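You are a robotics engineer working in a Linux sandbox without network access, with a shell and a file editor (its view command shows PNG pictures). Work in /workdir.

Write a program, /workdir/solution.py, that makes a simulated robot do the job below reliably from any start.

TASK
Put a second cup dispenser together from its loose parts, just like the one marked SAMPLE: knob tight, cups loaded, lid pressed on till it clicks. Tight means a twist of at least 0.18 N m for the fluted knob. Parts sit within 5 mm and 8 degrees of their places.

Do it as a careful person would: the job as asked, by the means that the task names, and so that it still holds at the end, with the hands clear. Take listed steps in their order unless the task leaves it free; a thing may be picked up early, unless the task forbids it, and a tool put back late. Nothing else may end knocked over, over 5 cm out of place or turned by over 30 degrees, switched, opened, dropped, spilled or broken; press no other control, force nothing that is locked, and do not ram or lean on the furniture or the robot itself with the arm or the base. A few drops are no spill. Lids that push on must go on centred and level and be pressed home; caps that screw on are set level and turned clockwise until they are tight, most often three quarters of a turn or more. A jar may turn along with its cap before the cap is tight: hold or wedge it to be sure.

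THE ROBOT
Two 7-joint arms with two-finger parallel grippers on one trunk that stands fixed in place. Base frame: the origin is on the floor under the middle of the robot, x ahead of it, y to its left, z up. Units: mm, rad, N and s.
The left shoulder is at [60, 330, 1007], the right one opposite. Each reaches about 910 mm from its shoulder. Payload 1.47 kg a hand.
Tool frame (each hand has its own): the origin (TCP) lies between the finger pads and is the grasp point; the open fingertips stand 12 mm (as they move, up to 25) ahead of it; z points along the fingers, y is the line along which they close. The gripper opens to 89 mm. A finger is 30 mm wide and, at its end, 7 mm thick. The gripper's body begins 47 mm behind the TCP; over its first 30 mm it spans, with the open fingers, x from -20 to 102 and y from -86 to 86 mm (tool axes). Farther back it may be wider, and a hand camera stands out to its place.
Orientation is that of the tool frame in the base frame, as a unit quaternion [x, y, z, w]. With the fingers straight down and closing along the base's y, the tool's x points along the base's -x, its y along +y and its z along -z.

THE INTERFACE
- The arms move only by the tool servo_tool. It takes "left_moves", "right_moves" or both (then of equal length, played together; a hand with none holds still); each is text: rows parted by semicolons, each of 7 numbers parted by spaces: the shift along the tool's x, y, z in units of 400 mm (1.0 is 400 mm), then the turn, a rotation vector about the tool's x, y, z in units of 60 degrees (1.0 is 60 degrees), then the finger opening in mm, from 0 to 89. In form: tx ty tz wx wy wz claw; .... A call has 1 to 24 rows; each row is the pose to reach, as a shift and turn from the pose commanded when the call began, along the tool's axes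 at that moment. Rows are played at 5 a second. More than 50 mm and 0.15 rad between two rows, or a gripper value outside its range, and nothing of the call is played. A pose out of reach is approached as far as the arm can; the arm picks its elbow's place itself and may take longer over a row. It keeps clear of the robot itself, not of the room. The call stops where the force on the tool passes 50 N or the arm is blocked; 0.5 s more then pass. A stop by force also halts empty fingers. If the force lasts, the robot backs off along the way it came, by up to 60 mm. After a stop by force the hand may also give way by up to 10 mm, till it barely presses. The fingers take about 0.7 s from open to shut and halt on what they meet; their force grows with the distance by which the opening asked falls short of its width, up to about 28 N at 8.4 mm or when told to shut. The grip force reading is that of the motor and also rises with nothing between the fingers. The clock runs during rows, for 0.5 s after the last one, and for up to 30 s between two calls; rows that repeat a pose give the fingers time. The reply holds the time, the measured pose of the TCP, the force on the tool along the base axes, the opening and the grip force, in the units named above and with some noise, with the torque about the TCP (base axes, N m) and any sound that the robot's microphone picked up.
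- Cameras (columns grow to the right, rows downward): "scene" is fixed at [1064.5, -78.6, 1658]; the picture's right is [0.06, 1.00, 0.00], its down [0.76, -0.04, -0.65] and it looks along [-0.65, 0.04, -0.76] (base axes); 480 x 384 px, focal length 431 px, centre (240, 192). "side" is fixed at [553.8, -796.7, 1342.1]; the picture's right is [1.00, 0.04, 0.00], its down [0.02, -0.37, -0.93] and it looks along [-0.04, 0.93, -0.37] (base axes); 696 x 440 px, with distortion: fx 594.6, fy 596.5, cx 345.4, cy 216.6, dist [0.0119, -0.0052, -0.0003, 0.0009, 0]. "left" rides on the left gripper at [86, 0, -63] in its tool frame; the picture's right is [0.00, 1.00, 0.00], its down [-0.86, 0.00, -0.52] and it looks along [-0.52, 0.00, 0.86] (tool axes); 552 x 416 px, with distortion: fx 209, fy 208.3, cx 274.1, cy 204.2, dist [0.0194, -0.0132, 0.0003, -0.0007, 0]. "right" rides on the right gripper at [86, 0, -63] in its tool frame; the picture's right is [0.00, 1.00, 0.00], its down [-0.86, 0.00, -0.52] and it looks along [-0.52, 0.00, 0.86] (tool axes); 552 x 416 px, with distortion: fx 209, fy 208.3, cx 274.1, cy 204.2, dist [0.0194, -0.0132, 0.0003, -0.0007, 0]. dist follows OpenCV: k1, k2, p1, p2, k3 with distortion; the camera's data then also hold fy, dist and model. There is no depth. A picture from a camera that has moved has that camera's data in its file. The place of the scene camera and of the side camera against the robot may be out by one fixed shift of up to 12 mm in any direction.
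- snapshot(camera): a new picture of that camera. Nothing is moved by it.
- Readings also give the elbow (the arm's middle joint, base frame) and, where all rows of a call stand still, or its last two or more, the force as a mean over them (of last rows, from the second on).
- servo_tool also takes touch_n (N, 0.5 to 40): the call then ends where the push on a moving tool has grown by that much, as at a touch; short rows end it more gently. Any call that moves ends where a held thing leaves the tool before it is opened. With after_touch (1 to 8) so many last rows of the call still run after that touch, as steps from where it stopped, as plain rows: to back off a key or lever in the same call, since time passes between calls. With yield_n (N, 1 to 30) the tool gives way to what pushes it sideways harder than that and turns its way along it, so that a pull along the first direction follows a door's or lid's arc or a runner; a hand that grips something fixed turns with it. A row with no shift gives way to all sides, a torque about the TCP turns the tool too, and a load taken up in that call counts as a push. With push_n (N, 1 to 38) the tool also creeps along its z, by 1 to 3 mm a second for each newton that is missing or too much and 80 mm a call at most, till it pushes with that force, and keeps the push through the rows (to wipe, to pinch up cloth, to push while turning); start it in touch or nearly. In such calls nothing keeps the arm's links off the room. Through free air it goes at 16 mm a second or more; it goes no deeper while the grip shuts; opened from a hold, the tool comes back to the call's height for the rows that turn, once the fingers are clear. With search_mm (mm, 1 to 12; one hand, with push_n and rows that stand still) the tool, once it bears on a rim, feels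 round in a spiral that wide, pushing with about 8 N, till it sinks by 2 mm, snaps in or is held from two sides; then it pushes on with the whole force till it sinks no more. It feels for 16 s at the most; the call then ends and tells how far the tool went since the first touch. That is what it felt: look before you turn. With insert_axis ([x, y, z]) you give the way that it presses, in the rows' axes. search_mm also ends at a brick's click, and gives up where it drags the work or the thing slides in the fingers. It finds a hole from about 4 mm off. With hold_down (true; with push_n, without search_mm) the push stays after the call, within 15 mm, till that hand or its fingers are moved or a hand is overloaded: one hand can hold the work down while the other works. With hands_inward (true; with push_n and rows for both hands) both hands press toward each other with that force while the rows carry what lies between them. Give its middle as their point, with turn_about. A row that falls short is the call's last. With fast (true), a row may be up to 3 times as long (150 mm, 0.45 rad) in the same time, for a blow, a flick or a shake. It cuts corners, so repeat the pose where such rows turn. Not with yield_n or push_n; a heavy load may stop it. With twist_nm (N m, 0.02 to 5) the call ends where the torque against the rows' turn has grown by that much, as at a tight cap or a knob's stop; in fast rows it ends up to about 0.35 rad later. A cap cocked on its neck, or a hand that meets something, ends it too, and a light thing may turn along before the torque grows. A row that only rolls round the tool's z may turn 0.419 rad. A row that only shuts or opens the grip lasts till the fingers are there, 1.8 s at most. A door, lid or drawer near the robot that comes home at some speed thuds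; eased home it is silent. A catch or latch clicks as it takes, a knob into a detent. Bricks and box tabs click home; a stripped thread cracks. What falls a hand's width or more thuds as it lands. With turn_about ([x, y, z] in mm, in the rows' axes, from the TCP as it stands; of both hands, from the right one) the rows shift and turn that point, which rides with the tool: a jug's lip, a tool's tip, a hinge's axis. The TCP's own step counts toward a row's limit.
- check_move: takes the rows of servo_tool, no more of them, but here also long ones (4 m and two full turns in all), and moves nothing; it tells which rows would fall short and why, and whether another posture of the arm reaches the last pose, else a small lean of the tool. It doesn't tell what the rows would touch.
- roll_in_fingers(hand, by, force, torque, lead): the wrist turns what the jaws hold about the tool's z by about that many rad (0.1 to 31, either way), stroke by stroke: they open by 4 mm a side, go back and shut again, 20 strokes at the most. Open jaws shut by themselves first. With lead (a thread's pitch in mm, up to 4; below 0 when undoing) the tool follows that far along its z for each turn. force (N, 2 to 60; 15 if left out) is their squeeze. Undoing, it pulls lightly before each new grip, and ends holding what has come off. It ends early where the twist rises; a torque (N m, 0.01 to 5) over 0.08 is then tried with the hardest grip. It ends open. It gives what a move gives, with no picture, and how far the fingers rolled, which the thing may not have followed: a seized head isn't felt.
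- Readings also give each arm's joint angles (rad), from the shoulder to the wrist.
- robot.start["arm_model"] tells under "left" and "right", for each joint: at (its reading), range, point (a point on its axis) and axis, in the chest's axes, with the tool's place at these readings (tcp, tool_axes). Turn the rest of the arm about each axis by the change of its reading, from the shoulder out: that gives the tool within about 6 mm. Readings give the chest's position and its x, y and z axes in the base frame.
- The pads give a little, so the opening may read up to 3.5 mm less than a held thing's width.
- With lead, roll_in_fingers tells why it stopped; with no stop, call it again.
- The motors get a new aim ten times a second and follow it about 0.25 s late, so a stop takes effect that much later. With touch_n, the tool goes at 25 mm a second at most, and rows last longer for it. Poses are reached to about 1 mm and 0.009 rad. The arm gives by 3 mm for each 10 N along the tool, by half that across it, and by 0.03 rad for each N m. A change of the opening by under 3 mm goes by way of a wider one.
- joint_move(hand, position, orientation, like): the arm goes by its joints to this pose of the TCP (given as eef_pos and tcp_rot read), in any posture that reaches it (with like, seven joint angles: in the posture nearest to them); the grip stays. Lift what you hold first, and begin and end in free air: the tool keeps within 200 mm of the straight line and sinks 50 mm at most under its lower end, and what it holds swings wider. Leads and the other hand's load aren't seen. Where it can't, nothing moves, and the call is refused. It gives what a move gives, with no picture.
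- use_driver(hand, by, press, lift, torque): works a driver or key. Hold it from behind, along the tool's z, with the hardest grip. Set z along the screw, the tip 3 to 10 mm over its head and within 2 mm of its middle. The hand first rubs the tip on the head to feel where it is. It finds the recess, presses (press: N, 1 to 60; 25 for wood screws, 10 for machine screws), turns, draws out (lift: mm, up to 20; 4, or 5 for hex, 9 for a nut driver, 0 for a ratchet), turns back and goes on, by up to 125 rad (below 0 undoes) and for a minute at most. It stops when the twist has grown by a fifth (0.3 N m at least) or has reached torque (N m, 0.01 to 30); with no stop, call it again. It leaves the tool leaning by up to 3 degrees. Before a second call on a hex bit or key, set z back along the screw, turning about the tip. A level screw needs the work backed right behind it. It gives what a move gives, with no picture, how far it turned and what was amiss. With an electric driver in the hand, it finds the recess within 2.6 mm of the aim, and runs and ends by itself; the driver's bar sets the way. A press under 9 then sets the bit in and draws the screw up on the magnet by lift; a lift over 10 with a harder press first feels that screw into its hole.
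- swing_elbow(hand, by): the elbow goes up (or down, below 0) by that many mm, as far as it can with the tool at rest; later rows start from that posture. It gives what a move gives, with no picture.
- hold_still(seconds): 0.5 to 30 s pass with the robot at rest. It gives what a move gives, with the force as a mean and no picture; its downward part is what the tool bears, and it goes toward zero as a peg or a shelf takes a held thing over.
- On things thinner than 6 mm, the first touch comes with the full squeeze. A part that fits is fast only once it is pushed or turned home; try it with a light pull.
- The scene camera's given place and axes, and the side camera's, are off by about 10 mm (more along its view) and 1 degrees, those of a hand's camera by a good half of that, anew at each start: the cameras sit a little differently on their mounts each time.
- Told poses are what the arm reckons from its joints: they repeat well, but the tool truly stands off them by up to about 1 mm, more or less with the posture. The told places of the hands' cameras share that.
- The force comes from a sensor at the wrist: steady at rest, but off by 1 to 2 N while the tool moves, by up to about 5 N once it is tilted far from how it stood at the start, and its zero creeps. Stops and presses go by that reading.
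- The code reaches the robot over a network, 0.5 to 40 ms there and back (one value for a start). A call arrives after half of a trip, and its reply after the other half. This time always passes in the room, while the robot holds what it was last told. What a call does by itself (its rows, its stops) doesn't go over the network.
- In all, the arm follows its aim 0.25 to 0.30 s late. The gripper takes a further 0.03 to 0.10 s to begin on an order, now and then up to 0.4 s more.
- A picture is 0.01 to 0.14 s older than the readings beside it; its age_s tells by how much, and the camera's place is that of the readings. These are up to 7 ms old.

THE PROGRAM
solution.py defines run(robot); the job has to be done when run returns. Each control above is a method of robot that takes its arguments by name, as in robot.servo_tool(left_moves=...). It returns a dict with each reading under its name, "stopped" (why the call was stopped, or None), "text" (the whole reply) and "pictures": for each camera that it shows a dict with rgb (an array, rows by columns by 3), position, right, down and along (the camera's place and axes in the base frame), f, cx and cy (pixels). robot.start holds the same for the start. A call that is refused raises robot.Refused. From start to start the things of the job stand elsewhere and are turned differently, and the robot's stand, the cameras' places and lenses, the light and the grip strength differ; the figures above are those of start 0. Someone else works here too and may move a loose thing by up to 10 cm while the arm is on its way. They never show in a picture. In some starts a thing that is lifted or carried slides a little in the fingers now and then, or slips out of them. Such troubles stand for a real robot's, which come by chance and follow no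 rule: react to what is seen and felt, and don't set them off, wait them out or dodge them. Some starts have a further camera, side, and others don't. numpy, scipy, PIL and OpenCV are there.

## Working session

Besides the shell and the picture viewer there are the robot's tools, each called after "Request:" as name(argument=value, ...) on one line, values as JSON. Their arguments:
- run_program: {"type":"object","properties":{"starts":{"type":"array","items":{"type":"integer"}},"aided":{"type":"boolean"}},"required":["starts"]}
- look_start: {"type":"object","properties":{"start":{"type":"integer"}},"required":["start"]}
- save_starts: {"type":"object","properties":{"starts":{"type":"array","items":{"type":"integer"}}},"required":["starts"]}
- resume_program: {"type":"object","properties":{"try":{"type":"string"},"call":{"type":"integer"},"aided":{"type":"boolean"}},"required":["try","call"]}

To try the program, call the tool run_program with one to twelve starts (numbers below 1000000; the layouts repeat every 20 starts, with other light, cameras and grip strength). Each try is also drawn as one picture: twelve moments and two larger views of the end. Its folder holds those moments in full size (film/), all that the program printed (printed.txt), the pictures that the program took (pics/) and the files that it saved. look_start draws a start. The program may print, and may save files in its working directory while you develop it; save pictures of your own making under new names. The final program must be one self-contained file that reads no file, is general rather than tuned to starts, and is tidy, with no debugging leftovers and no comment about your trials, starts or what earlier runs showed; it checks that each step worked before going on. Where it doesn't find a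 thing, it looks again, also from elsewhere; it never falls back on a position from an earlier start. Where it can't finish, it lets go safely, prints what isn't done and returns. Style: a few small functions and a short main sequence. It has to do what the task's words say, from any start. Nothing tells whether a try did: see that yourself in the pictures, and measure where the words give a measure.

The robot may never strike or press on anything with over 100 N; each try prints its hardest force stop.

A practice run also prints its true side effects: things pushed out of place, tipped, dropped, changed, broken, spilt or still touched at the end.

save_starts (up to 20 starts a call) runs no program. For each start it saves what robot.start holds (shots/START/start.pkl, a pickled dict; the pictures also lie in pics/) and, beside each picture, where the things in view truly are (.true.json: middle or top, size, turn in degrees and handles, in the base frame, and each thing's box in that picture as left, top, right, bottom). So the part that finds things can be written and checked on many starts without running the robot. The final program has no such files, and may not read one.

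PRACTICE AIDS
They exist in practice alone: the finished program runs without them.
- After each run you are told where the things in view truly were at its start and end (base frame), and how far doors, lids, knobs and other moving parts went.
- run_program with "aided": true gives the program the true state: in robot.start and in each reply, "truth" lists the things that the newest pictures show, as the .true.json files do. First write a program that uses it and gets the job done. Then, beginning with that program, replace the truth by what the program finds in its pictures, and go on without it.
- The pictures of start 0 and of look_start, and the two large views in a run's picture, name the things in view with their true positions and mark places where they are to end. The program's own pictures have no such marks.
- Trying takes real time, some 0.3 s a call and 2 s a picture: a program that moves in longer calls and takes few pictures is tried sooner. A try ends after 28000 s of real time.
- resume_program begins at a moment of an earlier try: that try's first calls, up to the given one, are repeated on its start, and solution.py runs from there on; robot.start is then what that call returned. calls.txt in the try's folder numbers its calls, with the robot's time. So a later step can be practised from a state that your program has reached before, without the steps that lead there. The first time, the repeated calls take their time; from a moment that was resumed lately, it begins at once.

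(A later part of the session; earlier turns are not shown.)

```bash
cd /workdir && cat src/c_arm.py src/d_plan.py
```

```text
# ---------------------------------------------------------------- the arms

OPEN = 89.0
# How far a held part may slide down in the fingers.
SLIDE = 24


class Setback(Exception):
    """A step did not work out."""


def tool_frames(poses):
    poses = np.asarray(poses, float)
    heading, tilt = np.radians(poses[..., 3:4]), np.radians(poses[..., 4:5])
    ahead = np.concatenate([np.cos(heading), np.sin(heading), 0 * heading], -1)
    x, z = ahead * np.cos(tilt) + UP * np.sin(tilt), ahead * np.sin(tilt) - UP * np.cos(tilt)
    T = frame(poses[..., :3])
    T[..., :3, :3] = np.stack([x, np.cross(z, x), z], -1)
    return T


def pose_of(T):
    x, y, z = T[:3, :3].T
    return np.r_[T[:3, 3], np.degrees([np.arctan2(y[0], -y[1]), np.arctan2(x[2], -z[2])])]


def raised(poses, by):
    return np.asarray(poses) + np.multiply.outer(by, [0, 0, 1, 0, 0])


def sample_path(waypoints, step):
    """Poses along straight lines, at most a step apart; a degree counts as 6 mm."""
    poses = [waypoints[:1]]
    for a, b in zip(waypoints, waypoints[1:]):
        length = max(np.linalg.norm(b[:3] - a[:3]), 6 * np.linalg.norm(b[3:] - a[3:]))
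        poses.append(np.linspace(a, b, int(np.ceil(length / step)) + 1)[1:])
    return np.concatenate(poses)


def hand_spheres(opening):
    """The hand with its camera and wrist as spheres (x, y, z, radius) in the tool's frame."""
    tip, y = fingertip(opening), opening / 2
    half = [(x, y + 4, tip - back, 4) for x in (-11, 0, 11) for back in (4, 14, 26)]
    half += [(-6, y + 9, tip - 40, 11), (6, y + 9, tip - 40, 11), (0, y + 24, tip - 58, 14),
             (0, y / 2 + 50, -72, 14), (0, 25, -72, 26), (0, 20, -110, 38)]
    middle = [(0, 0, -72, 26), (-42, 0, -97, 28), (92, 0, -72, 24), (58, 0, -96, 12),
              (0, 0, -150, 54), (0, 0, -195, 50), (0, 0, -240, 52)]
    return np.r_[half, np.multiply(half, [1, -1, 1, 1]), middle]


def part_spheres(name, T, radius=3):
    points = np.concatenate([contour(s, s.b - radius if s.round else s.a - radius, s.b - radius, z, 22)[0]
                             for s in SHAPES[name] for z in np.arange(s.z0 + radius, s.z1, 30)])
    return np.c_[apply(T, points), np.full(len(points), radius)]


class Arm:
    """One arm: its readings, its model and its moves."""

    def __init__(self, robot, side):
        self.robot, self.side, self.sign = robot, side, 1 if side == 'left' else -1
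        model = robot.start['arm_model'][side]
        axes, origin = np.array(robot.start['chest axes']), np.array(robot.start['chest position'])
        self.zero_joints, self.limits = np.array(model['at']), np.array(model['range']).T
        self.points, self.axes = model['point'] @ axes + origin, model['axis'] @ axes
        self.zero_tool = frame(model['tcp'] @ axes + origin)
        self.zero_tool[:3, :3] = (model['tool_axes'] @ axes).T
        self.read(robot.start)
        picture = robot.start['pictures'][side]
        camera = frame(picture['position'])
        camera[:3, :3] = np.transpose([picture[axis] for axis in ('right', 'down', 'along')])
        self.camera, self.mount = inverse(self.T) @ camera, np.eye(4)
        self.opening, self.held, self.heard, self.tried = OPEN, None, '', defaultdict(list)

    def read(self, reply):
        position, turn, self.width, self.force, self.torque = (
            np.array(reply[f'{self.side}_{key}'], float)
            for key in ('eef_pos', 'tcp_rot', 'grip_width', 'ft_force', 'ft_torque'))
        self.T = frame(position, np.degrees(Rotation.from_quat(turn).as_rotvec()))
        self.pose = self.unwind(pose_of(self.T))

    def bearing(self, poses):
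        """Direction from the shoulder to the hand."""
        return np.degrees(np.arctan2(poses[..., 1] - self.points[0, 1], poses[..., 0] - self.points[0, 0]))

    def unwind(self, poses):
        poses = np.array(poses, float)
        poses[..., 3] = self.bearing(poses) + wrap(poses[..., 3] - self.bearing(poses))
        return poses

    def links(self, joints):
        """The tool's frames and the joints' points and axes at these joint angles."""
        T, points, axes = frame(np.zeros((len(joints), 3))), [], []
        for point, axis, turn in zip(self.points, self.axes, np.degrees(joints - self.zero_joints).T):
            points.append(T[:, :3, :3] @ point + T[:, :3, 3])
            axes.append(T[:, :3, :3] @ axis)
            T = T @ frame(point, np.outer(turn, axis)) @ frame(-point)
        return T @ self.zero_tool, np.stack(points, 1), np.stack(axes, 1)

    def solve(self, poses):
        """Joint angles for the poses, and which of them are within easy reach."""
        goal, bearing = tool_frames(poses), np.radians(self.bearing(poses))
        twist = self.sign * (np.radians(poses[:, 3]) - bearing)
        joints = [0, -0.1, 0, 1.6, 0, 1.4, 0] + np.outer(twist, [-0.2, 0, 0.2, 0, 0, 0, 1])
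        joints[:, 0] -= self.sign * bearing
        for _ in range(14):
            T, points, axes = self.links(joints)
            turn = Rotation.from_matrix(goal[:, :3, :3] @ T[:, :3, :3].swapaxes(1, 2)).as_rotvec()
            error = np.c_[(goal - T)[:, :3, 3] / 300, turn]
            J = np.concatenate([np.cross(axes, T[:, None, :3, 3] - points) / 300, axes], 2)
            change = (J @ np.linalg.solve(J.swapaxes(1, 2) @ J + 1e-3 * np.eye(6), error[..., None]))[..., 0]
            change /= np.maximum(1, 2 * abs(change).max(1, keepdims=True))
            joints = np.clip(joints + change, self.limits[0] + 0.12, self.limits[1] - 0.12)
        return joints, (np.linalg.norm(error, axis=1) < 3e-3) & (joints[:, 3] > 0.62) & (abs(twist) < 2.9)

    def risk(self, poses, things, opening, held=None):
        """For each pose: a cost that grows as the arm nears things, and its smallest gap to them."""
        shape, poses = poses.shape[:-1], poses.reshape(-1, 5)
        joints, reached = self.solve(poses)
        _, points, axes = self.links(joints)
        elbow, wrist, across = points[:, 3], points[:, 5], axes[:, 5]
        back = axes[:, 4] * np.sign(np.sum(axes[:, 4] * (elbow - wrist), 1, keepdims=True))
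        arm = [wrist + by * across for by in (-55, 0, 55)] + [wrist + by * back for by in range(60, 301, 60)] + [elbow]
        hand = hand_spheres(opening)
        if held:
            name, in_tool = held
            hand = np.r_[hand, part_spheres(name, in_tool), part_spheres(name, in_tool @ frame(-SLIDE * UP))]
        centres = np.concatenate([apply(tool_frames(poses), hand[:, :3]), np.stack(arm, 1)], 1)
        radii = np.r_[hand[:, 3], 52, 55, 52, 85, 70, 58, 55, 55, 80]
        gaps = [centres[..., 2] - TABLE + np.where(radii < 12, 20, -20)]
        gaps += [distance for name, T in things.items() for distance in distances(name, T, centres)]
        gaps = (np.array(gaps) - radii).min(2)
        cost = (4 * (8 - gaps).clip(0) + 0.5 * (25 - gaps).clip(0)).sum(0) + 1000 * ~reached
        return cost.reshape(shape), np.where(reached, gaps.min(0), -np.inf).reshape(shape)

    def send(self, frames, openings=None, start=None, **options):
        """Play one call of rows, given as tool frames. Under load, give the frame last asked for as start."""
        openings, start = openings or [self.opening] * len(frames), self.T if start is None else start
        rows = [np.r_[offset(inverse(start) @ T) / [400, 400, 400, 60, 60, 60], opening]
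                for T, opening in zip(frames, openings)]
        text = ';'.join(' '.join(f'{value:.5f}' for value in row) for row in rows)
        reply = self.robot.servo_tool(**{self.side + '_moves': text}, **options)
        self.read(reply)
        self.opening, self.heard = openings[-1], self.heard + (reply.get('heard') or '')
        if self.held and self.width < STEPS[self.held[0]].width - 8:
            name, self.held = self.held[0], None
            raise Setback(f'the {name} slipped out of the fingers')
        return reply

    def move(self, *waypoints, step=40, **stops):
        """Go through the waypoints. Tell whether one of the given stops ended the move."""
        path = sample_path(np.array([self.pose, *waypoints, waypoints[-1]]), step)
        path = np.r_[path[1:], path[-1:]]
        for part in np.array_split(path, -(-len(path) // 24)):
            why = self.send(tool_frames(part), **stops)['stopped']
            if why and not stops:
                raise Setback(f'the {self.side} arm was {why}')
            if why:
                return True
        return False

    def go_to(self, *waypoints, step=20):
        """Go through waypoints in free air, and make sure of the last one."""
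        self.move(*waypoints, step=step)
        if abs(self.pose - waypoints[-1]).max() > 2.5:
            self.move(waypoints[-1], step=step)
        if abs(self.pose - waypoints[-1]).max() > 5:
            raise Setback(f'the {self.side} arm fell short of its goal')

    def ways_up(self, pose, levels, things, opening, held=None):
        """For each level: the best pose there to rise to in a straight line, with the line's cost and gap."""
        inward = np.r_[self.points[0, :2] - pose[:2], 0, 0, 0]
        moves = [pull * inward + [0, 0, 0, 0, lean] for lean in (0, 15) for pull in (0, 0.1, 0.2, 0.3)]
        tops = raised(pose, (levels - pose[2]).clip(0))[:, None] + moves
        cost, gap = self.risk(np.linspace(pose, tops, 7)[1:], things, opening, held)
        best = np.arange(len(levels)), (cost.max(0) + 0.3 * np.arange(len(moves))).argmin(1)
        return tops[best], cost.max(0)[best], gap.min(0)[best]

    def travel(self, goal, things, opening=None):
        """Go up, across and down to a pose by the way that keeps clearest of the things."""
        goal, self.opening = self.unwind(goal), opening or self.opening
        load = things, float(self.width) if self.held else self.opening, self.held
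        levels = np.arange(min(self.pose[2], goal[2]), 1400, 35)
        tops = [self.ways_up(pose, levels, *load)[0] for pose in (self.pose, goal)]
        routes = [np.array([self.pose, first, second, goal]) for first, second in zip(*tops)]
        paths = [sample_path(route, 20) for route in routes]
        costs = np.split(self.risk(np.concatenate(paths), *load)[0], np.cumsum([len(path) for path in paths])[:-1])
        best = np.argmin([(cost + 1).sum() for cost in costs])
        note('route', self.side, routes[best][1:].round().tolist(), 'gap', self.risk(paths[best][2:-2] if len(paths[best]) > 4 else paths[best], things, load[1])[1].min().round(), self.risk(paths[best], *load)[1].min().round())  # DEV
        self.go_to(*routes[best][1:], step=40)

    def grip(self, opening):
        self.send([self.T], [opening])

    def look(self):
        return View(self, self.robot.snapshot(camera=self.side)['pictures'][self.side])

# ---------------------------------------------------------------- planning

STROKE = 90
SAFE_GAP = 12

Plan = namedtuple('Plan', 'cost gap arm grasp place')
cost_of = attrgetter('cost')


def grasp_poses(name, T, headings, tilt):
    """Poses at which the fingers hold a part that stands upright at T."""
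    step = STEPS[name]
    pad_height = step.low + 8 * np.cos(np.radians(tilt)) + 15 * abs(np.sin(np.radians(tilt)))
    poses = np.array([[*apply(T, np.array([step.grip_x, 0, pad_height]))[0], h, tilt] for h in headings])
    poses[:, :3] -= tool_frames(poses)[:, :3, 2] * (fingertip(step.width) - 8)
    return poses


def hover_height(name):
    return max(60, clear_height(name) + 17)


def clear_height(name):
    """How far over the grasp the fingertips are clear of the part."""
    return max(25, height(name) - STEPS[name].low + 8)


def entry_height(name):
    return STEPS[name].entry - STEPS[name].rest


def opening_for(name, spare):
    return min(OPEN, STEPS[name].width + spare)


def rate(arm, poses, offsets, things, opening):
    """Cost and smallest gap of each pose, taken over the given offsets from it."""
    lines = poses[:, None] + offsets
    cost, gap = arm.risk(lines, things, opening)
    return cost.max(1) + abs(lines[..., 3] - arm.bearing(lines)).max(1) / 12, gap.min(1)


def plan_with(arm, tilt, name, things, spot):
    """The best headings for this arm and tilt to take a part to its seat, or to a spot on the table."""
    others = without(things, name)
    turns = np.arange(0, 360, {'column': 90, 'bracket': 180}.get(name, 15))
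    target = seat(name, things, 'rest') if spot is None else spot
    grasps, places = (arm.unwind(grasp_poses(name, T, yaw_of(T) + turns, tilt)) for T in (things[name], target))
    tops = hover_height(name), max(entry_height(name) + 20, clear_height(name) + 5)
    lifts, lowers = (raised(np.zeros(5), np.linspace(0, top, 4)) for top in tops)
    if name == 'knob':
        lowers = np.r_[lowers, np.outer(np.linspace(0, STROKE + 40, 8), [0, 0, 0, -1, 0])]
    grasp_cost, grasp_gap = rate(arm, grasps, lifts, others, opening_for(name, 24))
    place_cost, place_gap = rate(arm, places, lowers if spot is None else lifts, others, opening_for(name, 14))
    for earlier in arm.tried[name]:
        grasp_cost += 10 * (abs(wrap(grasps[:, 3] - earlier[3], 180)) < 25) + 10 * (abs(tilt - earlier[4]) < 5)
    cost = grasp_cost[:, None] + place_cost + abs(grasps[:, None, 3] - places[:, 3]) / 40
    if name == 'bracket':
        cost[~np.eye(2, dtype=bool)] = np.inf
    i, j = np.unravel_index(cost.argmin(), cost.shape)
    gap = min(grasp_gap[i], place_gap[j] + 8 * (spot is None))
    return Plan(cost[i, j] + abs(tilt - STEPS[name].tilt) / 2, gap, arm, grasps[i], places[j])


def with_way_out(option, name, things):
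    """The plan, rated also by the way between the part and the free air over everything."""
    hover = raised(option.grasp, hover_height(name))
    _, (cost,), (gap,) = option.arm.ways_up(hover, np.array([TABLE + 270]), without(things, name), STEPS[name].width)
    return option._replace(cost=option.cost + cost, gap=min(option.gap, gap))


def plan(arms, name, things, spot=None):
    """The best arm and poses for a part. A way that was tried before counts as worse."""
    tilts = range(-10, 41 if spot is not None else STEPS[name].tilt + 21, 10)
    best = None
    for option in sorted((plan_with(arm, tilt, name, things, spot) for arm in arms for tilt in tilts), key=cost_of):
        if best is None or option.cost < best.cost:
            best = min(filter(None, (best, with_way_out(option, name, things))), key=cost_of)
    return best


def lack_of_room(option):
    return np.clip(SAFE_GAP - option.gap, 0, 100)


def forecast(arms, things, todo):
    """The lack of room that each of the remaining steps will meet."""
    things, lacks = dict(things), {}
    for name in todo:
        lacks[name] = lack_of_room(plan(arms, name, things))
        things[name] = seat(name, things)
    return lacks


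def spots_for(name, things, vacated):
    """Where a part could be set down: on a vacated spot or, the long bracket, turned where it lies."""
    if name == 'bracket':
        vacated = [things[name] @ frame([25, 0, 0], turn * UP) @ frame([-25, 0, 0]) for turn in (-60, 60)]
    return [spot for spot in vacated if is_free(part_spheres(name, spot)[:, :3], without(things, name), 15).all()]


def clearing_move(arms, things, todo, vacated):
    """A part and a spot for it that make room for a cramped step, if there are such."""
    lacks = forecast(arms, things, todo)
    cramped = [things[name][:3, 3] for name in todo if lacks[name] > 3]
    nearby = [name for name in todo if any(np.linalg.norm(things[name][:3, 3] - place) < 150 for place in cramped)]
    best, lowest = None, sum(lacks.values()) - 3
    for name in nearby:
        for spot in spots_for(name, things, vacated):
            lack = lack_of_room(plan(arms, name, things, spot))
            if lack < lowest:
                lack += sum(forecast(arms, {**things, name: spot}, todo).values())
            if lack < lowest:
                best, lowest = (name, spot), lack
    return best
```

```bash
cd /workdir && cat src/e_job.py src/z_dev.py
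```

```text
# ---------------------------------------------------------------- the job

ATTEMPTS = 10
# The knob's thread pitch, the angle between its lobes, and its width at most with each pad on two lobes.
PITCH, FLUTE, FLAT_WIDTH = 1.0, 45, 27.0
# The twist in N m that the knob is to get, and the least that is accepted.
TIGHT, ENOUGH = 0.25, 0.22
FIRM_GRIP, SLID_GRIP = np.array([1, 0.5, 1, 0.01, 0.3, 0.01]), np.array([6, 0.5, 5, 0.01, 5, 0.01])
SEARCH_ORDER = (('base', 'sample'), ('bracket', 'tube', 'knob', 'cups'), ('collar', 'lid', 'dish', 'column'))
# Poses of the left hand; the right one mirrors them.
LOOKOUTS = np.array([(420, 190, 1250, -90, 30), (450, 150, 1250, 0, 30)])
LOOKOUT_SHIFTS = np.array([(0, 0, 0, 0, 0), (-50, 70, 0, 0, 0), (30, -60, 0, 0, 0)])
PARKED = np.array([250, 400, 1270, 0, 0])


class Job:
    """The arms, where things stand, and what is left to do."""

    def __init__(self, robot):
        self.arms = [Arm(robot, 'left'), Arm(robot, 'right')]
        self.first_views = [View(arm, robot.start['pictures'][arm.side]) for arm in self.arms]
        self.things, self.vacated, self.origin = {}, [], None
        self.todo, self.assembly, self.not_fast = list(STEPS), ['base'], {'knob', 'lid'}


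def mirrored(pose, arm):
    return pose * [1, arm.sign, 1, arm.sign, 1]


def park(arm, things):
    if abs(arm.pose - mirrored(PARKED, arm)).max() > 5:
        arm.travel(mirrored(PARKED, arm), things)


def look_around(job, shift):
    views = []
    for arm in job.arms:
        for pose in LOOKOUTS + shift:
            arm.travel(mirrored(pose, arm), job.things, OPEN)
            views.append(arm.look())
        park(arm, job.things)
    return views


def confirm(views, things, names, threshold):
    """Refine the place of a thing, with those that it carries. Tell whether it shows there."""
    name, fits = names[0], []
    for spread in (1, 3):
        trial = dict(things)
        fits.append((align(views, trial, names, things[name], table_error(name, spread), tries=4), trial))
        if fits[-1][0] > CLEAR_MATCH:
            break
    score, trial = max(fits, key=itemgetter(0))
    if score > threshold:
        things.update(trial)
    return score > threshold


def is_seated(views, things, name, expected):
    """Whether a part shows better in its seat than on the table, with some credit if it was put there."""
    on_table = likeness(views, things, [name]) if name in things else FAR_MATCH
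    return likeness(views, {**things, name: seat(name, things)}, [name]) + FAR_MATCH * expected > on_table


def survey(job, attempt):
    """Look over the table, from other places each time, and find what is not where it was."""
    views = look_around(job, LOOKOUT_SHIFTS[attempt % len(LOOKOUT_SHIFTS)])
    things, current, calibrate = job.things, job.todo[0], bool(job.first_views)
    views, job.first_views = views + job.first_views, []
    for arm in job.arms * calibrate:
        find_mount([view for view in views if view.arm is arm])
    built = [name for name in job.assembly if name != current]
    if current in job.assembly:
        things.pop(current, None)
    for names in [built] + [[name] for name in job.todo]:
        if names[0] in things and not confirm(views, things, names, FAR_MATCH):
            for name in names:
                del things[name]
    for names in SEARCH_ORDER:
        search(views, things, [name for name in names if name not in things])
        if 'base' not in things:
            raise Setback('the base is not to be seen')
        things.update({name: seat(name, things) for name in built[1:]})
        if calibrate:
            groups = [([name], things[name], table_error(name)) for name in without(things, 'sample')]
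            fit(views, things, groups, (3, 2, 2), calibrate)
    job.assembly = built + [current] if is_seated(views, things, current, current in job.assembly) else built
    things.update({name: seat(name, things) for name in job.assembly[1:]})
    for name in SHAPES:
        if name not in things:
            raise Setback(f'the {name} is not to be seen')


def take_hold(job, names, way):
    """Look from close by at a part, the last of the things that stand together, and grip it."""
    arm, grasp, name, things = way.arm, way.grasp, names[-1], job.things
    for other in job.arms:
        if other is not arm:
            park(other, things)
    arm.tried[name].append(grasp)
    arm.travel(raised(grasp, hover_height(name)), things, opening_for(name, 24))
    for _ in range(2):
        before = yaw_of(things[name])
        if not confirm([arm.look()], things, names, NEAR_MATCH):
            raise Setback(f'the {name} is not where it was')
        grasp = grasp_poses(name, things[name], [grasp[3] + wrap(yaw_of(things[name]) - before)], grasp[4])[0]
        arm.go_to(raised(grasp, clear_height(name)))
    if arm.move(grasp, step=5, touch_n=6):
        raise Setback(f'the hand met something on its way to the {name}')
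    arm.grip(0)
    arm.heard = ''
    if abs(arm.width - STEPS[name].width) > 4:
        raise Setback(f'the fingers did not get hold of the {name}')


def pick_up(job, name, way):
    arm = way.arm
    take_hold(job, [name], way)
    job.origin = job.things.pop(name), way.grasp[3]
    in_tool = inverse(arm.T) @ job.origin[0]
    arm.held = name, frame([0, -in_tool[1, 3], 0]) @ in_tool
    arm.go_to(raised(arm.pose, hover_height(name)))


def check_grip(arm, view, things):
    """See how the part now sits in the fingers. Return all things' places, with the part's."""
    name, in_tool = arm.held
    pads = view.tool @ frame([0, 0, fingertip(view.opening) - 8])
    firm, *slides = ({**things, name: frame(-drop * UP) @ view.tool @ in_tool} for drop in (0, 0, SLIDE / 2, SLIDE))
    fit([view], firm, [([name], pads, FIRM_GRIP)], (3, 2, 2))
    for scene in slides:
        align([view], scene, [name], pads, SLID_GRIP, tries=8)
    slid = max(slides, key=lambda scene: evidence([view], scene, [name]))
    scene = slid if evidence([view], slid, [name]) > 1.3 * evidence([view], firm, [name]) else firm
    note('grip', name, *[x for s in (firm, slid) for x in (offset(inverse(pads) @ s[name] @ inverse(view.tool @ in_tool) @ pads)[[0, 1, 2, 4]].round(1), round(evidence([view], s, [name])[0]))], 'SLID' * (scene is slid))  # DEV
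    arm.held = name, inverse(view.tool) @ scene[name]
    return scene


def holding_pose(arm, target, heading):
    """The pose near this heading that sets the held part upright on the target."""
    name, in_tool = arm.held
    yaw = heading + yaw_of(tool_frames([0, 0, 0, 0, arm.pose[4]]) @ in_tool)
    if name in PERIOD:
        yaw += wrap(yaw_of(target) - yaw, PERIOD[name])
    return arm.unwind(pose_of(frame(target[:3, 3], yaw * UP) @ inverse(in_tool)))


def viewpoint(arm, above, things):
    """A pose above and behind the seat, from which the camera sees past the held part."""
    back = np.array([np.cos(np.radians(above[3])), np.sin(np.radians(above[3])), 0, 0, 0])
    poses = np.array([raised(above, up) - by * back for by, up in product((45, 30, 15, 0), (25, 10))])
    return poses[(arm.risk(poses, things, float(arm.width), arm.held)[0] + 15 * np.arange(len(poses))).argmin()]


def aim(job, arm, name, heading):
    """Carry the part over its seat, measuring both. Return where it is to rest."""
    things, on, clear = job.things, STEPS[name].on, entry_height(name) + 12
    above = raised(holding_pose(arm, seat(name, things, 'rest'), heading), clear)
    arm.travel(viewpoint(arm, above, things), things)
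    view = arm.look()
    scene = check_grip(arm, view, things)
    if not confirm([view], scene, job.assembly, NEAR_MATCH):
        raise Setback('the base is not where it was')
    things.update(without(scene, name))
    fit([view], scene, [([on], scene[on], table_error(on, 0.35))], (2, 1.5, 1.5))
    target = scene[on] @ inverse(things[on]) @ seat(name, things, 'rest')
    arm.go_to(raised(holding_pose(arm, target, heading), clear))
    check_grip(arm, arm.look(), things)
    note('target', name, target[:3, 3].round(1), round(yaw_of(target), 1), 'base', things['base'][:3, 3].round(1), round(yaw_of(things['base']), 1))  # DEV
    return target


def lower(arm, level, force=6, step=4):
    """Go straight down toward a level, until the part bears with this force."""
    arm.move(raised(arm.pose, level - 2 * force - arm.pose[2]), step=step, touch_n=force)


def insert(job, arm, name, heading):
    """Lower the held part into its seat. If it catches on the rim, aim again and feel for the way in."""
    for feel in (False, True, True):
        target = aim(job, arm, name, heading)
        pose = holding_pose(arm, target, heading)
        inside = pose[2] + max(2.5, min(5, entry_height(name) / 2))
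        arm.go_to(raised(pose, entry_height(name) + 5))
        lower(arm, pose[2])
        if feel and arm.pose[2] > inside:
            arm.send([arm.T] * 8, push_n=8, search_mm=4, insert_axis=list(-arm.T[2, :3]))
            lower(arm, pose[2])
        note('inserted', name, round(arm.pose[2] - pose[2], 1))  # DEV
        if arm.pose[2] < inside:
            return target
        arm.go_to(raised(arm.pose, pose[2] + entry_height(name) + 15 - arm.pose[2]))
    raise Setback(f'the {name} does not go in')


def release(arm, name):
    arm.held = None
    arm.grip(opening_for(name, 14))
    arm.go_to(raised(arm.pose, clear_height(name) + 5))


def set_down(job, arm, spot, heading):
    name = arm.held[0]
    arm.travel(raised(holding_pose(arm, spot, heading), hover_height(name)), job.things)
    check_grip(arm, arm.look(), job.things)
    pose = holding_pose(arm, spot, heading)
    arm.go_to(raised(pose, 15))
    lower(arm, pose[2])
    job.things[name] = frame(spot[:3, 3], yaw_of(arm.T @ arm.held[1]) * UP)
    release(arm, name)


def knob_frames(grasp, angles, press=0):
    """Tool frames turned clockwise about the stud from a grasp (knob, heading, tilt), and lowered by press."""
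    knob, heading, tilt = grasp
    return tool_frames(raised(grasp_poses('knob', knob, heading - np.array(angles), tilt), -press))


def regrip(arm, grasp, angle):
    """Take the knob anew at this angle. Return the twist that the open hand reads."""
    arm.grip(opening_for('knob', 15))
    arm.send(knob_frames(grasp, np.linspace(grasp[1] - arm.pose[3], angle, 6)[1:]), fast=True)
    free = arm.torque[2]
    arm.send(knob_frames(grasp, [angle] * 3), [arm.opening, arm.opening, 0])
    if abs(arm.width - STEPS['knob'].width) > 4:
        raise Setback('the knob is not on its stud')
    return free


def pull_tight(arm, grasp, press=7):
    """Turn the knob on in small steps, holding the dispenser down by it. Tell whether it came tight."""
    start = (grasp[1] - arm.pose[3]) % FLUTE
    free, highest = regrip(arm, grasp, start), 0
    frames = knob_frames(grasp, start + np.arange(0, 80, 3), press)
    for before, T in zip([arm.T, *frames], frames):
        arm.send([T] * 3, start=before)
        twist = arm.torque[2] - free
        highest = max(highest, twist)
        if twist > TIGHT or highest > max(ENOUGH, twist + 0.02):
            break
    arm.send([frame((press - 2) * UP) @ arm.T])
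    note('tight', round(highest, 2))  # DEV
    return highest > ENOUGH


def tighten(arm, knob, way, bottom):
    """Run the knob down its thread stroke by stroke until it is tight."""
    for _ in range(40):
        grasp = knob, *way.place[3:]
        regrip(arm, grasp, 0)
        sweep = STROKE - FLUTE / 3 * (arm.width > FLAT_WIDTH)
        stroke = knob_frames(grasp, np.linspace(0, sweep, 13)[1:], press=2)
        if arm.send(stroke, twist_nm=0.12)['stopped'] and pull_tight(arm, grasp):
            return
        knob = frame(-UP * np.clip(knob[2, 3] - bottom, 0, PITCH * sweep / 360)) @ knob
    raise Setback('the knob does not come tight')


def press_home(arm):
    for force in (18, 24, 30):
        if 'snap' not in arm.heard:
            lower(arm, arm.pose[2], force, step=2.5)
    if 'snap' not in arm.heard:
        raise Setback('the lid does not click')


def install(job, name):
    """Bring a part to its seat, make it fast and check the result. What is done already is left out."""
    way, things = plan(job.arms, name, job.things), job.things
    arm = way.arm
    if name not in job.assembly:
        pick_up(job, name, way)
        place = insert(job, arm, name, way.place[3])
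        arm.held, things[name] = None, seat(name, things)
        job.assembly.append(name)
        job.vacated.append(job.origin[0])
    elif name in job.not_fast:
        take_hold(job, job.assembly, way._replace(grasp=way.place))
        place = seat(name, things, 'rest')
    else:
        return
    if name == 'knob':
        tighten(arm, place, way, things[name][2, 3])
    if name == 'lid':
        press_home(arm)
    job.not_fast.discard(name)
    release(arm, name)
    view, scene = arm.look(), things if name == 'knob' else dict(things)
    if not confirm([view], scene, job.assembly, FAR_MATCH) or likeness([view], scene, [name]) < 0.1:
        raise Setback(f'the {name} does not show in its place')
    note('done', name, round(likeness([view], scene, [name]), 2))  # DEV


def make_room(job):
    loose = [name for name in job.todo if name not in job.assembly]
    move = clearing_move(job.arms, job.things, loose, job.vacated)
    if move:
        name, spot = move
        way = plan(job.arms, name, job.things, spot)
        pick_up(job, name, way)
        set_down(job, way.arm, spot, way.place[3])
        way.arm.tried[name].pop()


def let_go(job):
    """Put back what a hand holds, and bring the hands clear."""
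    for arm in job.arms:
        if arm.held:
            set_down(job, arm, *job.origin)
        if not arm.opening:
            arm.grip(min(OPEN, arm.width + 14))
        park(arm, job.things)


def run(robot):
    job = Job(robot)
    for attempt in range(ATTEMPTS + 1):
        try:
            if attempt:
                let_go(job)
            if job.todo and attempt < ATTEMPTS:
                survey(job, attempt)
                while job.todo:
                    make_room(job)
                    install(job, job.todo[0])
                    job.todo.pop(0)
                let_go(job)
            break
        except (Setback, robot.Refused) as setback:
            print('Setback:', setback)
            note('SETBACK', setback)  # DEV
    print('Not done: ' + ', '.join(job.todo) if job.todo else 'The dispenser is assembled.')


# ================================================================ development wrapper
import pickle, time, traceback
np.set_printoptions(suppress=True, precision=2, linewidth=200)
NAMES = {'dispenser base': ('base', 24), 'drip dish': ('dish', 0), 'square column': ('column', 0), 'ring bracket': ('bracket', 25.5), 'collar': ('collar', 0),
  'clear tube': ('tube', 0), 'cup stack': ('cups', 0), 'fluted knob': ('knob', 0), 'dispenser lid': ('lid', 0), 'sample cup dispenser': ('sample', 23)}
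D = dict(log=[], lines=[], job=None, call=0, t0=time.time(), truth=None)
def true_things(truth):
    out = {}
    for t in truth or []:
        if t['name'] in NAMES:
            n, off = NAMES[t['name']]
            out[n] = frame([*t['centre'][:2], t['foot_top_z'][0]], UP*(t['yaw'] + 90)) @ frame([-off, 0, 0])
    return out
def note(*a):
    D['lines'].append(f"{D['call']:3d} {time.time()-D['t0']:4.0f} " + ' '.join(map(str, a)))
    open('dev.txt', 'a').write(D['lines'][-1] + '\n')
def errors(names=None):
    tr, th = true_things(D['truth']), D['job'].things
    return ' '.join(f"{n}:{(th[n]-tr[n])[:3,3].round(1)}" + (f"{wrap(yaw_of(th[n])-yaw_of(tr[n]),PERIOD[n]):.1f}" if n in PERIOD else '') for n in (names or th) if n in tr and n in th)
class Spy:
    def __init__(s, robot): s.r, s.start, s.Refused = robot, robot.start, robot.Refused
    def snapshot(s, **k):
        r = s.r.snapshot(**k); D['call'] += 1; D['truth'] = r.get('truth'); D['pic'] = r['pictures'][k['camera']]
        return r
    def __getattr__(s, name):
        def f(**k):
            r = getattr(s.r, name)(**k); D['call'] += 1
            side = k.get('hand') or ('left' if 'left_moves' in k else 'right')
            T = frame(np.array(r[side + '_eef_pos']), np.degrees(Rotation.from_quat(r[side + '_tcp_rot']).as_rotvec()))
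            n = k.get(side + '_moves', '').count(';') + 1
            opts = {a: b for a, b in k.items() if not a.endswith('moves') and a != 'insert_axis'}
            note('     ', side[0], f"t={r['time_s']} n={n}", pose_of(T).round(1), 'F', r[side + '_ft_force'], 'Tz', r[side + '_ft_torque'][2], 'w', r[side + '_grip_width'], opts or '', (r['stopped'] or '')[:90], r.get('heard') or '')
            return r
        return f
_look = Arm.look
def look(arm):
    v = _look(arm); j = D['job']
    pic = dict(D['pic']); pic['rgb'] = cv2.imencode('.png', np.asarray(pic['rgb']))[1]
    D['log'].append(dict(call=D['call'], cam=arm.side, pic=pic, T=arm.T, width=arm.width, mount=arm.mount, camera=arm.camera, held=arm.held, things=dict(j.things), todo=list(j.todo), truth=D['truth']))
    if arm.held and D['truth']:
        tr = true_things(D['truth']); n = arm.held[0]
        if n in tr: note('look, held', n, 'true-est', (tr[n] - arm.T @ arm.held[1])[:3, 3].round(1))
    return v
Arm.look = look
_init = Job.__init__
def init(s, robot): _init(s, robot); D['job'] = s
Job.__init__ = init
def spy(name, after):
    f = globals()[name]
    def g(*a, **k):
        r = f(*a, **k); after(r, *a, **k); return r
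    globals()[name] = g
_align = align
def align(views, things, names, pivot, error, tries=1):
    before = things[names[0]]; r = _align(views, things, names, pivot, error, tries)
    if tries == 4:
        tr = true_things(D['truth']).get(names[0])
        note('confirm', names[0], len(names), f'like {r:.2f} moved', offset(inverse(before) @ things[names[0]])[[0, 1, 5]].round(1), *(['err', (things[names[0]] - tr)[:2, 3].round(1)] if tr is not None else []))
    return r
spy('survey', lambda r, job, a: note('survey', errors() or {n: T[:2, 3].round().tolist() for n, T in job.things.items()}, [offset(a.mount).round(1) for a in job.arms]))
_take = take_hold
def take_hold(job, name, way):
    note('TAKE', name, way.arm.side, way.grasp.round(), way.place.round(), 'gap', round(way.gap, 1), 'cost', round(way.cost)); return _take(job, name, way)
spy('clearing_move', lambda r, *a: r and note('CLEAR', r[0], r[1][:2, 3].round()))
SKIP = False
if SKIP:
    def tighten(*a): pass
_run = run
def run(robot):
    try: _run(Spy(robot))
    except Exception as e: note(traceback.format_exc()); print('CRASH', repr(e))
    pickle.dump(D['log'], open('log.pkl', 'wb'))
    print('\n'.join(l for l in D['lines'] if 'SLID' in l or 'CLEAR' in l or 'thud' in l), '\nreal s', round(time.time() - D['t0']), 'cpu', round(time.process_time()), 'calls', D['call'])
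```

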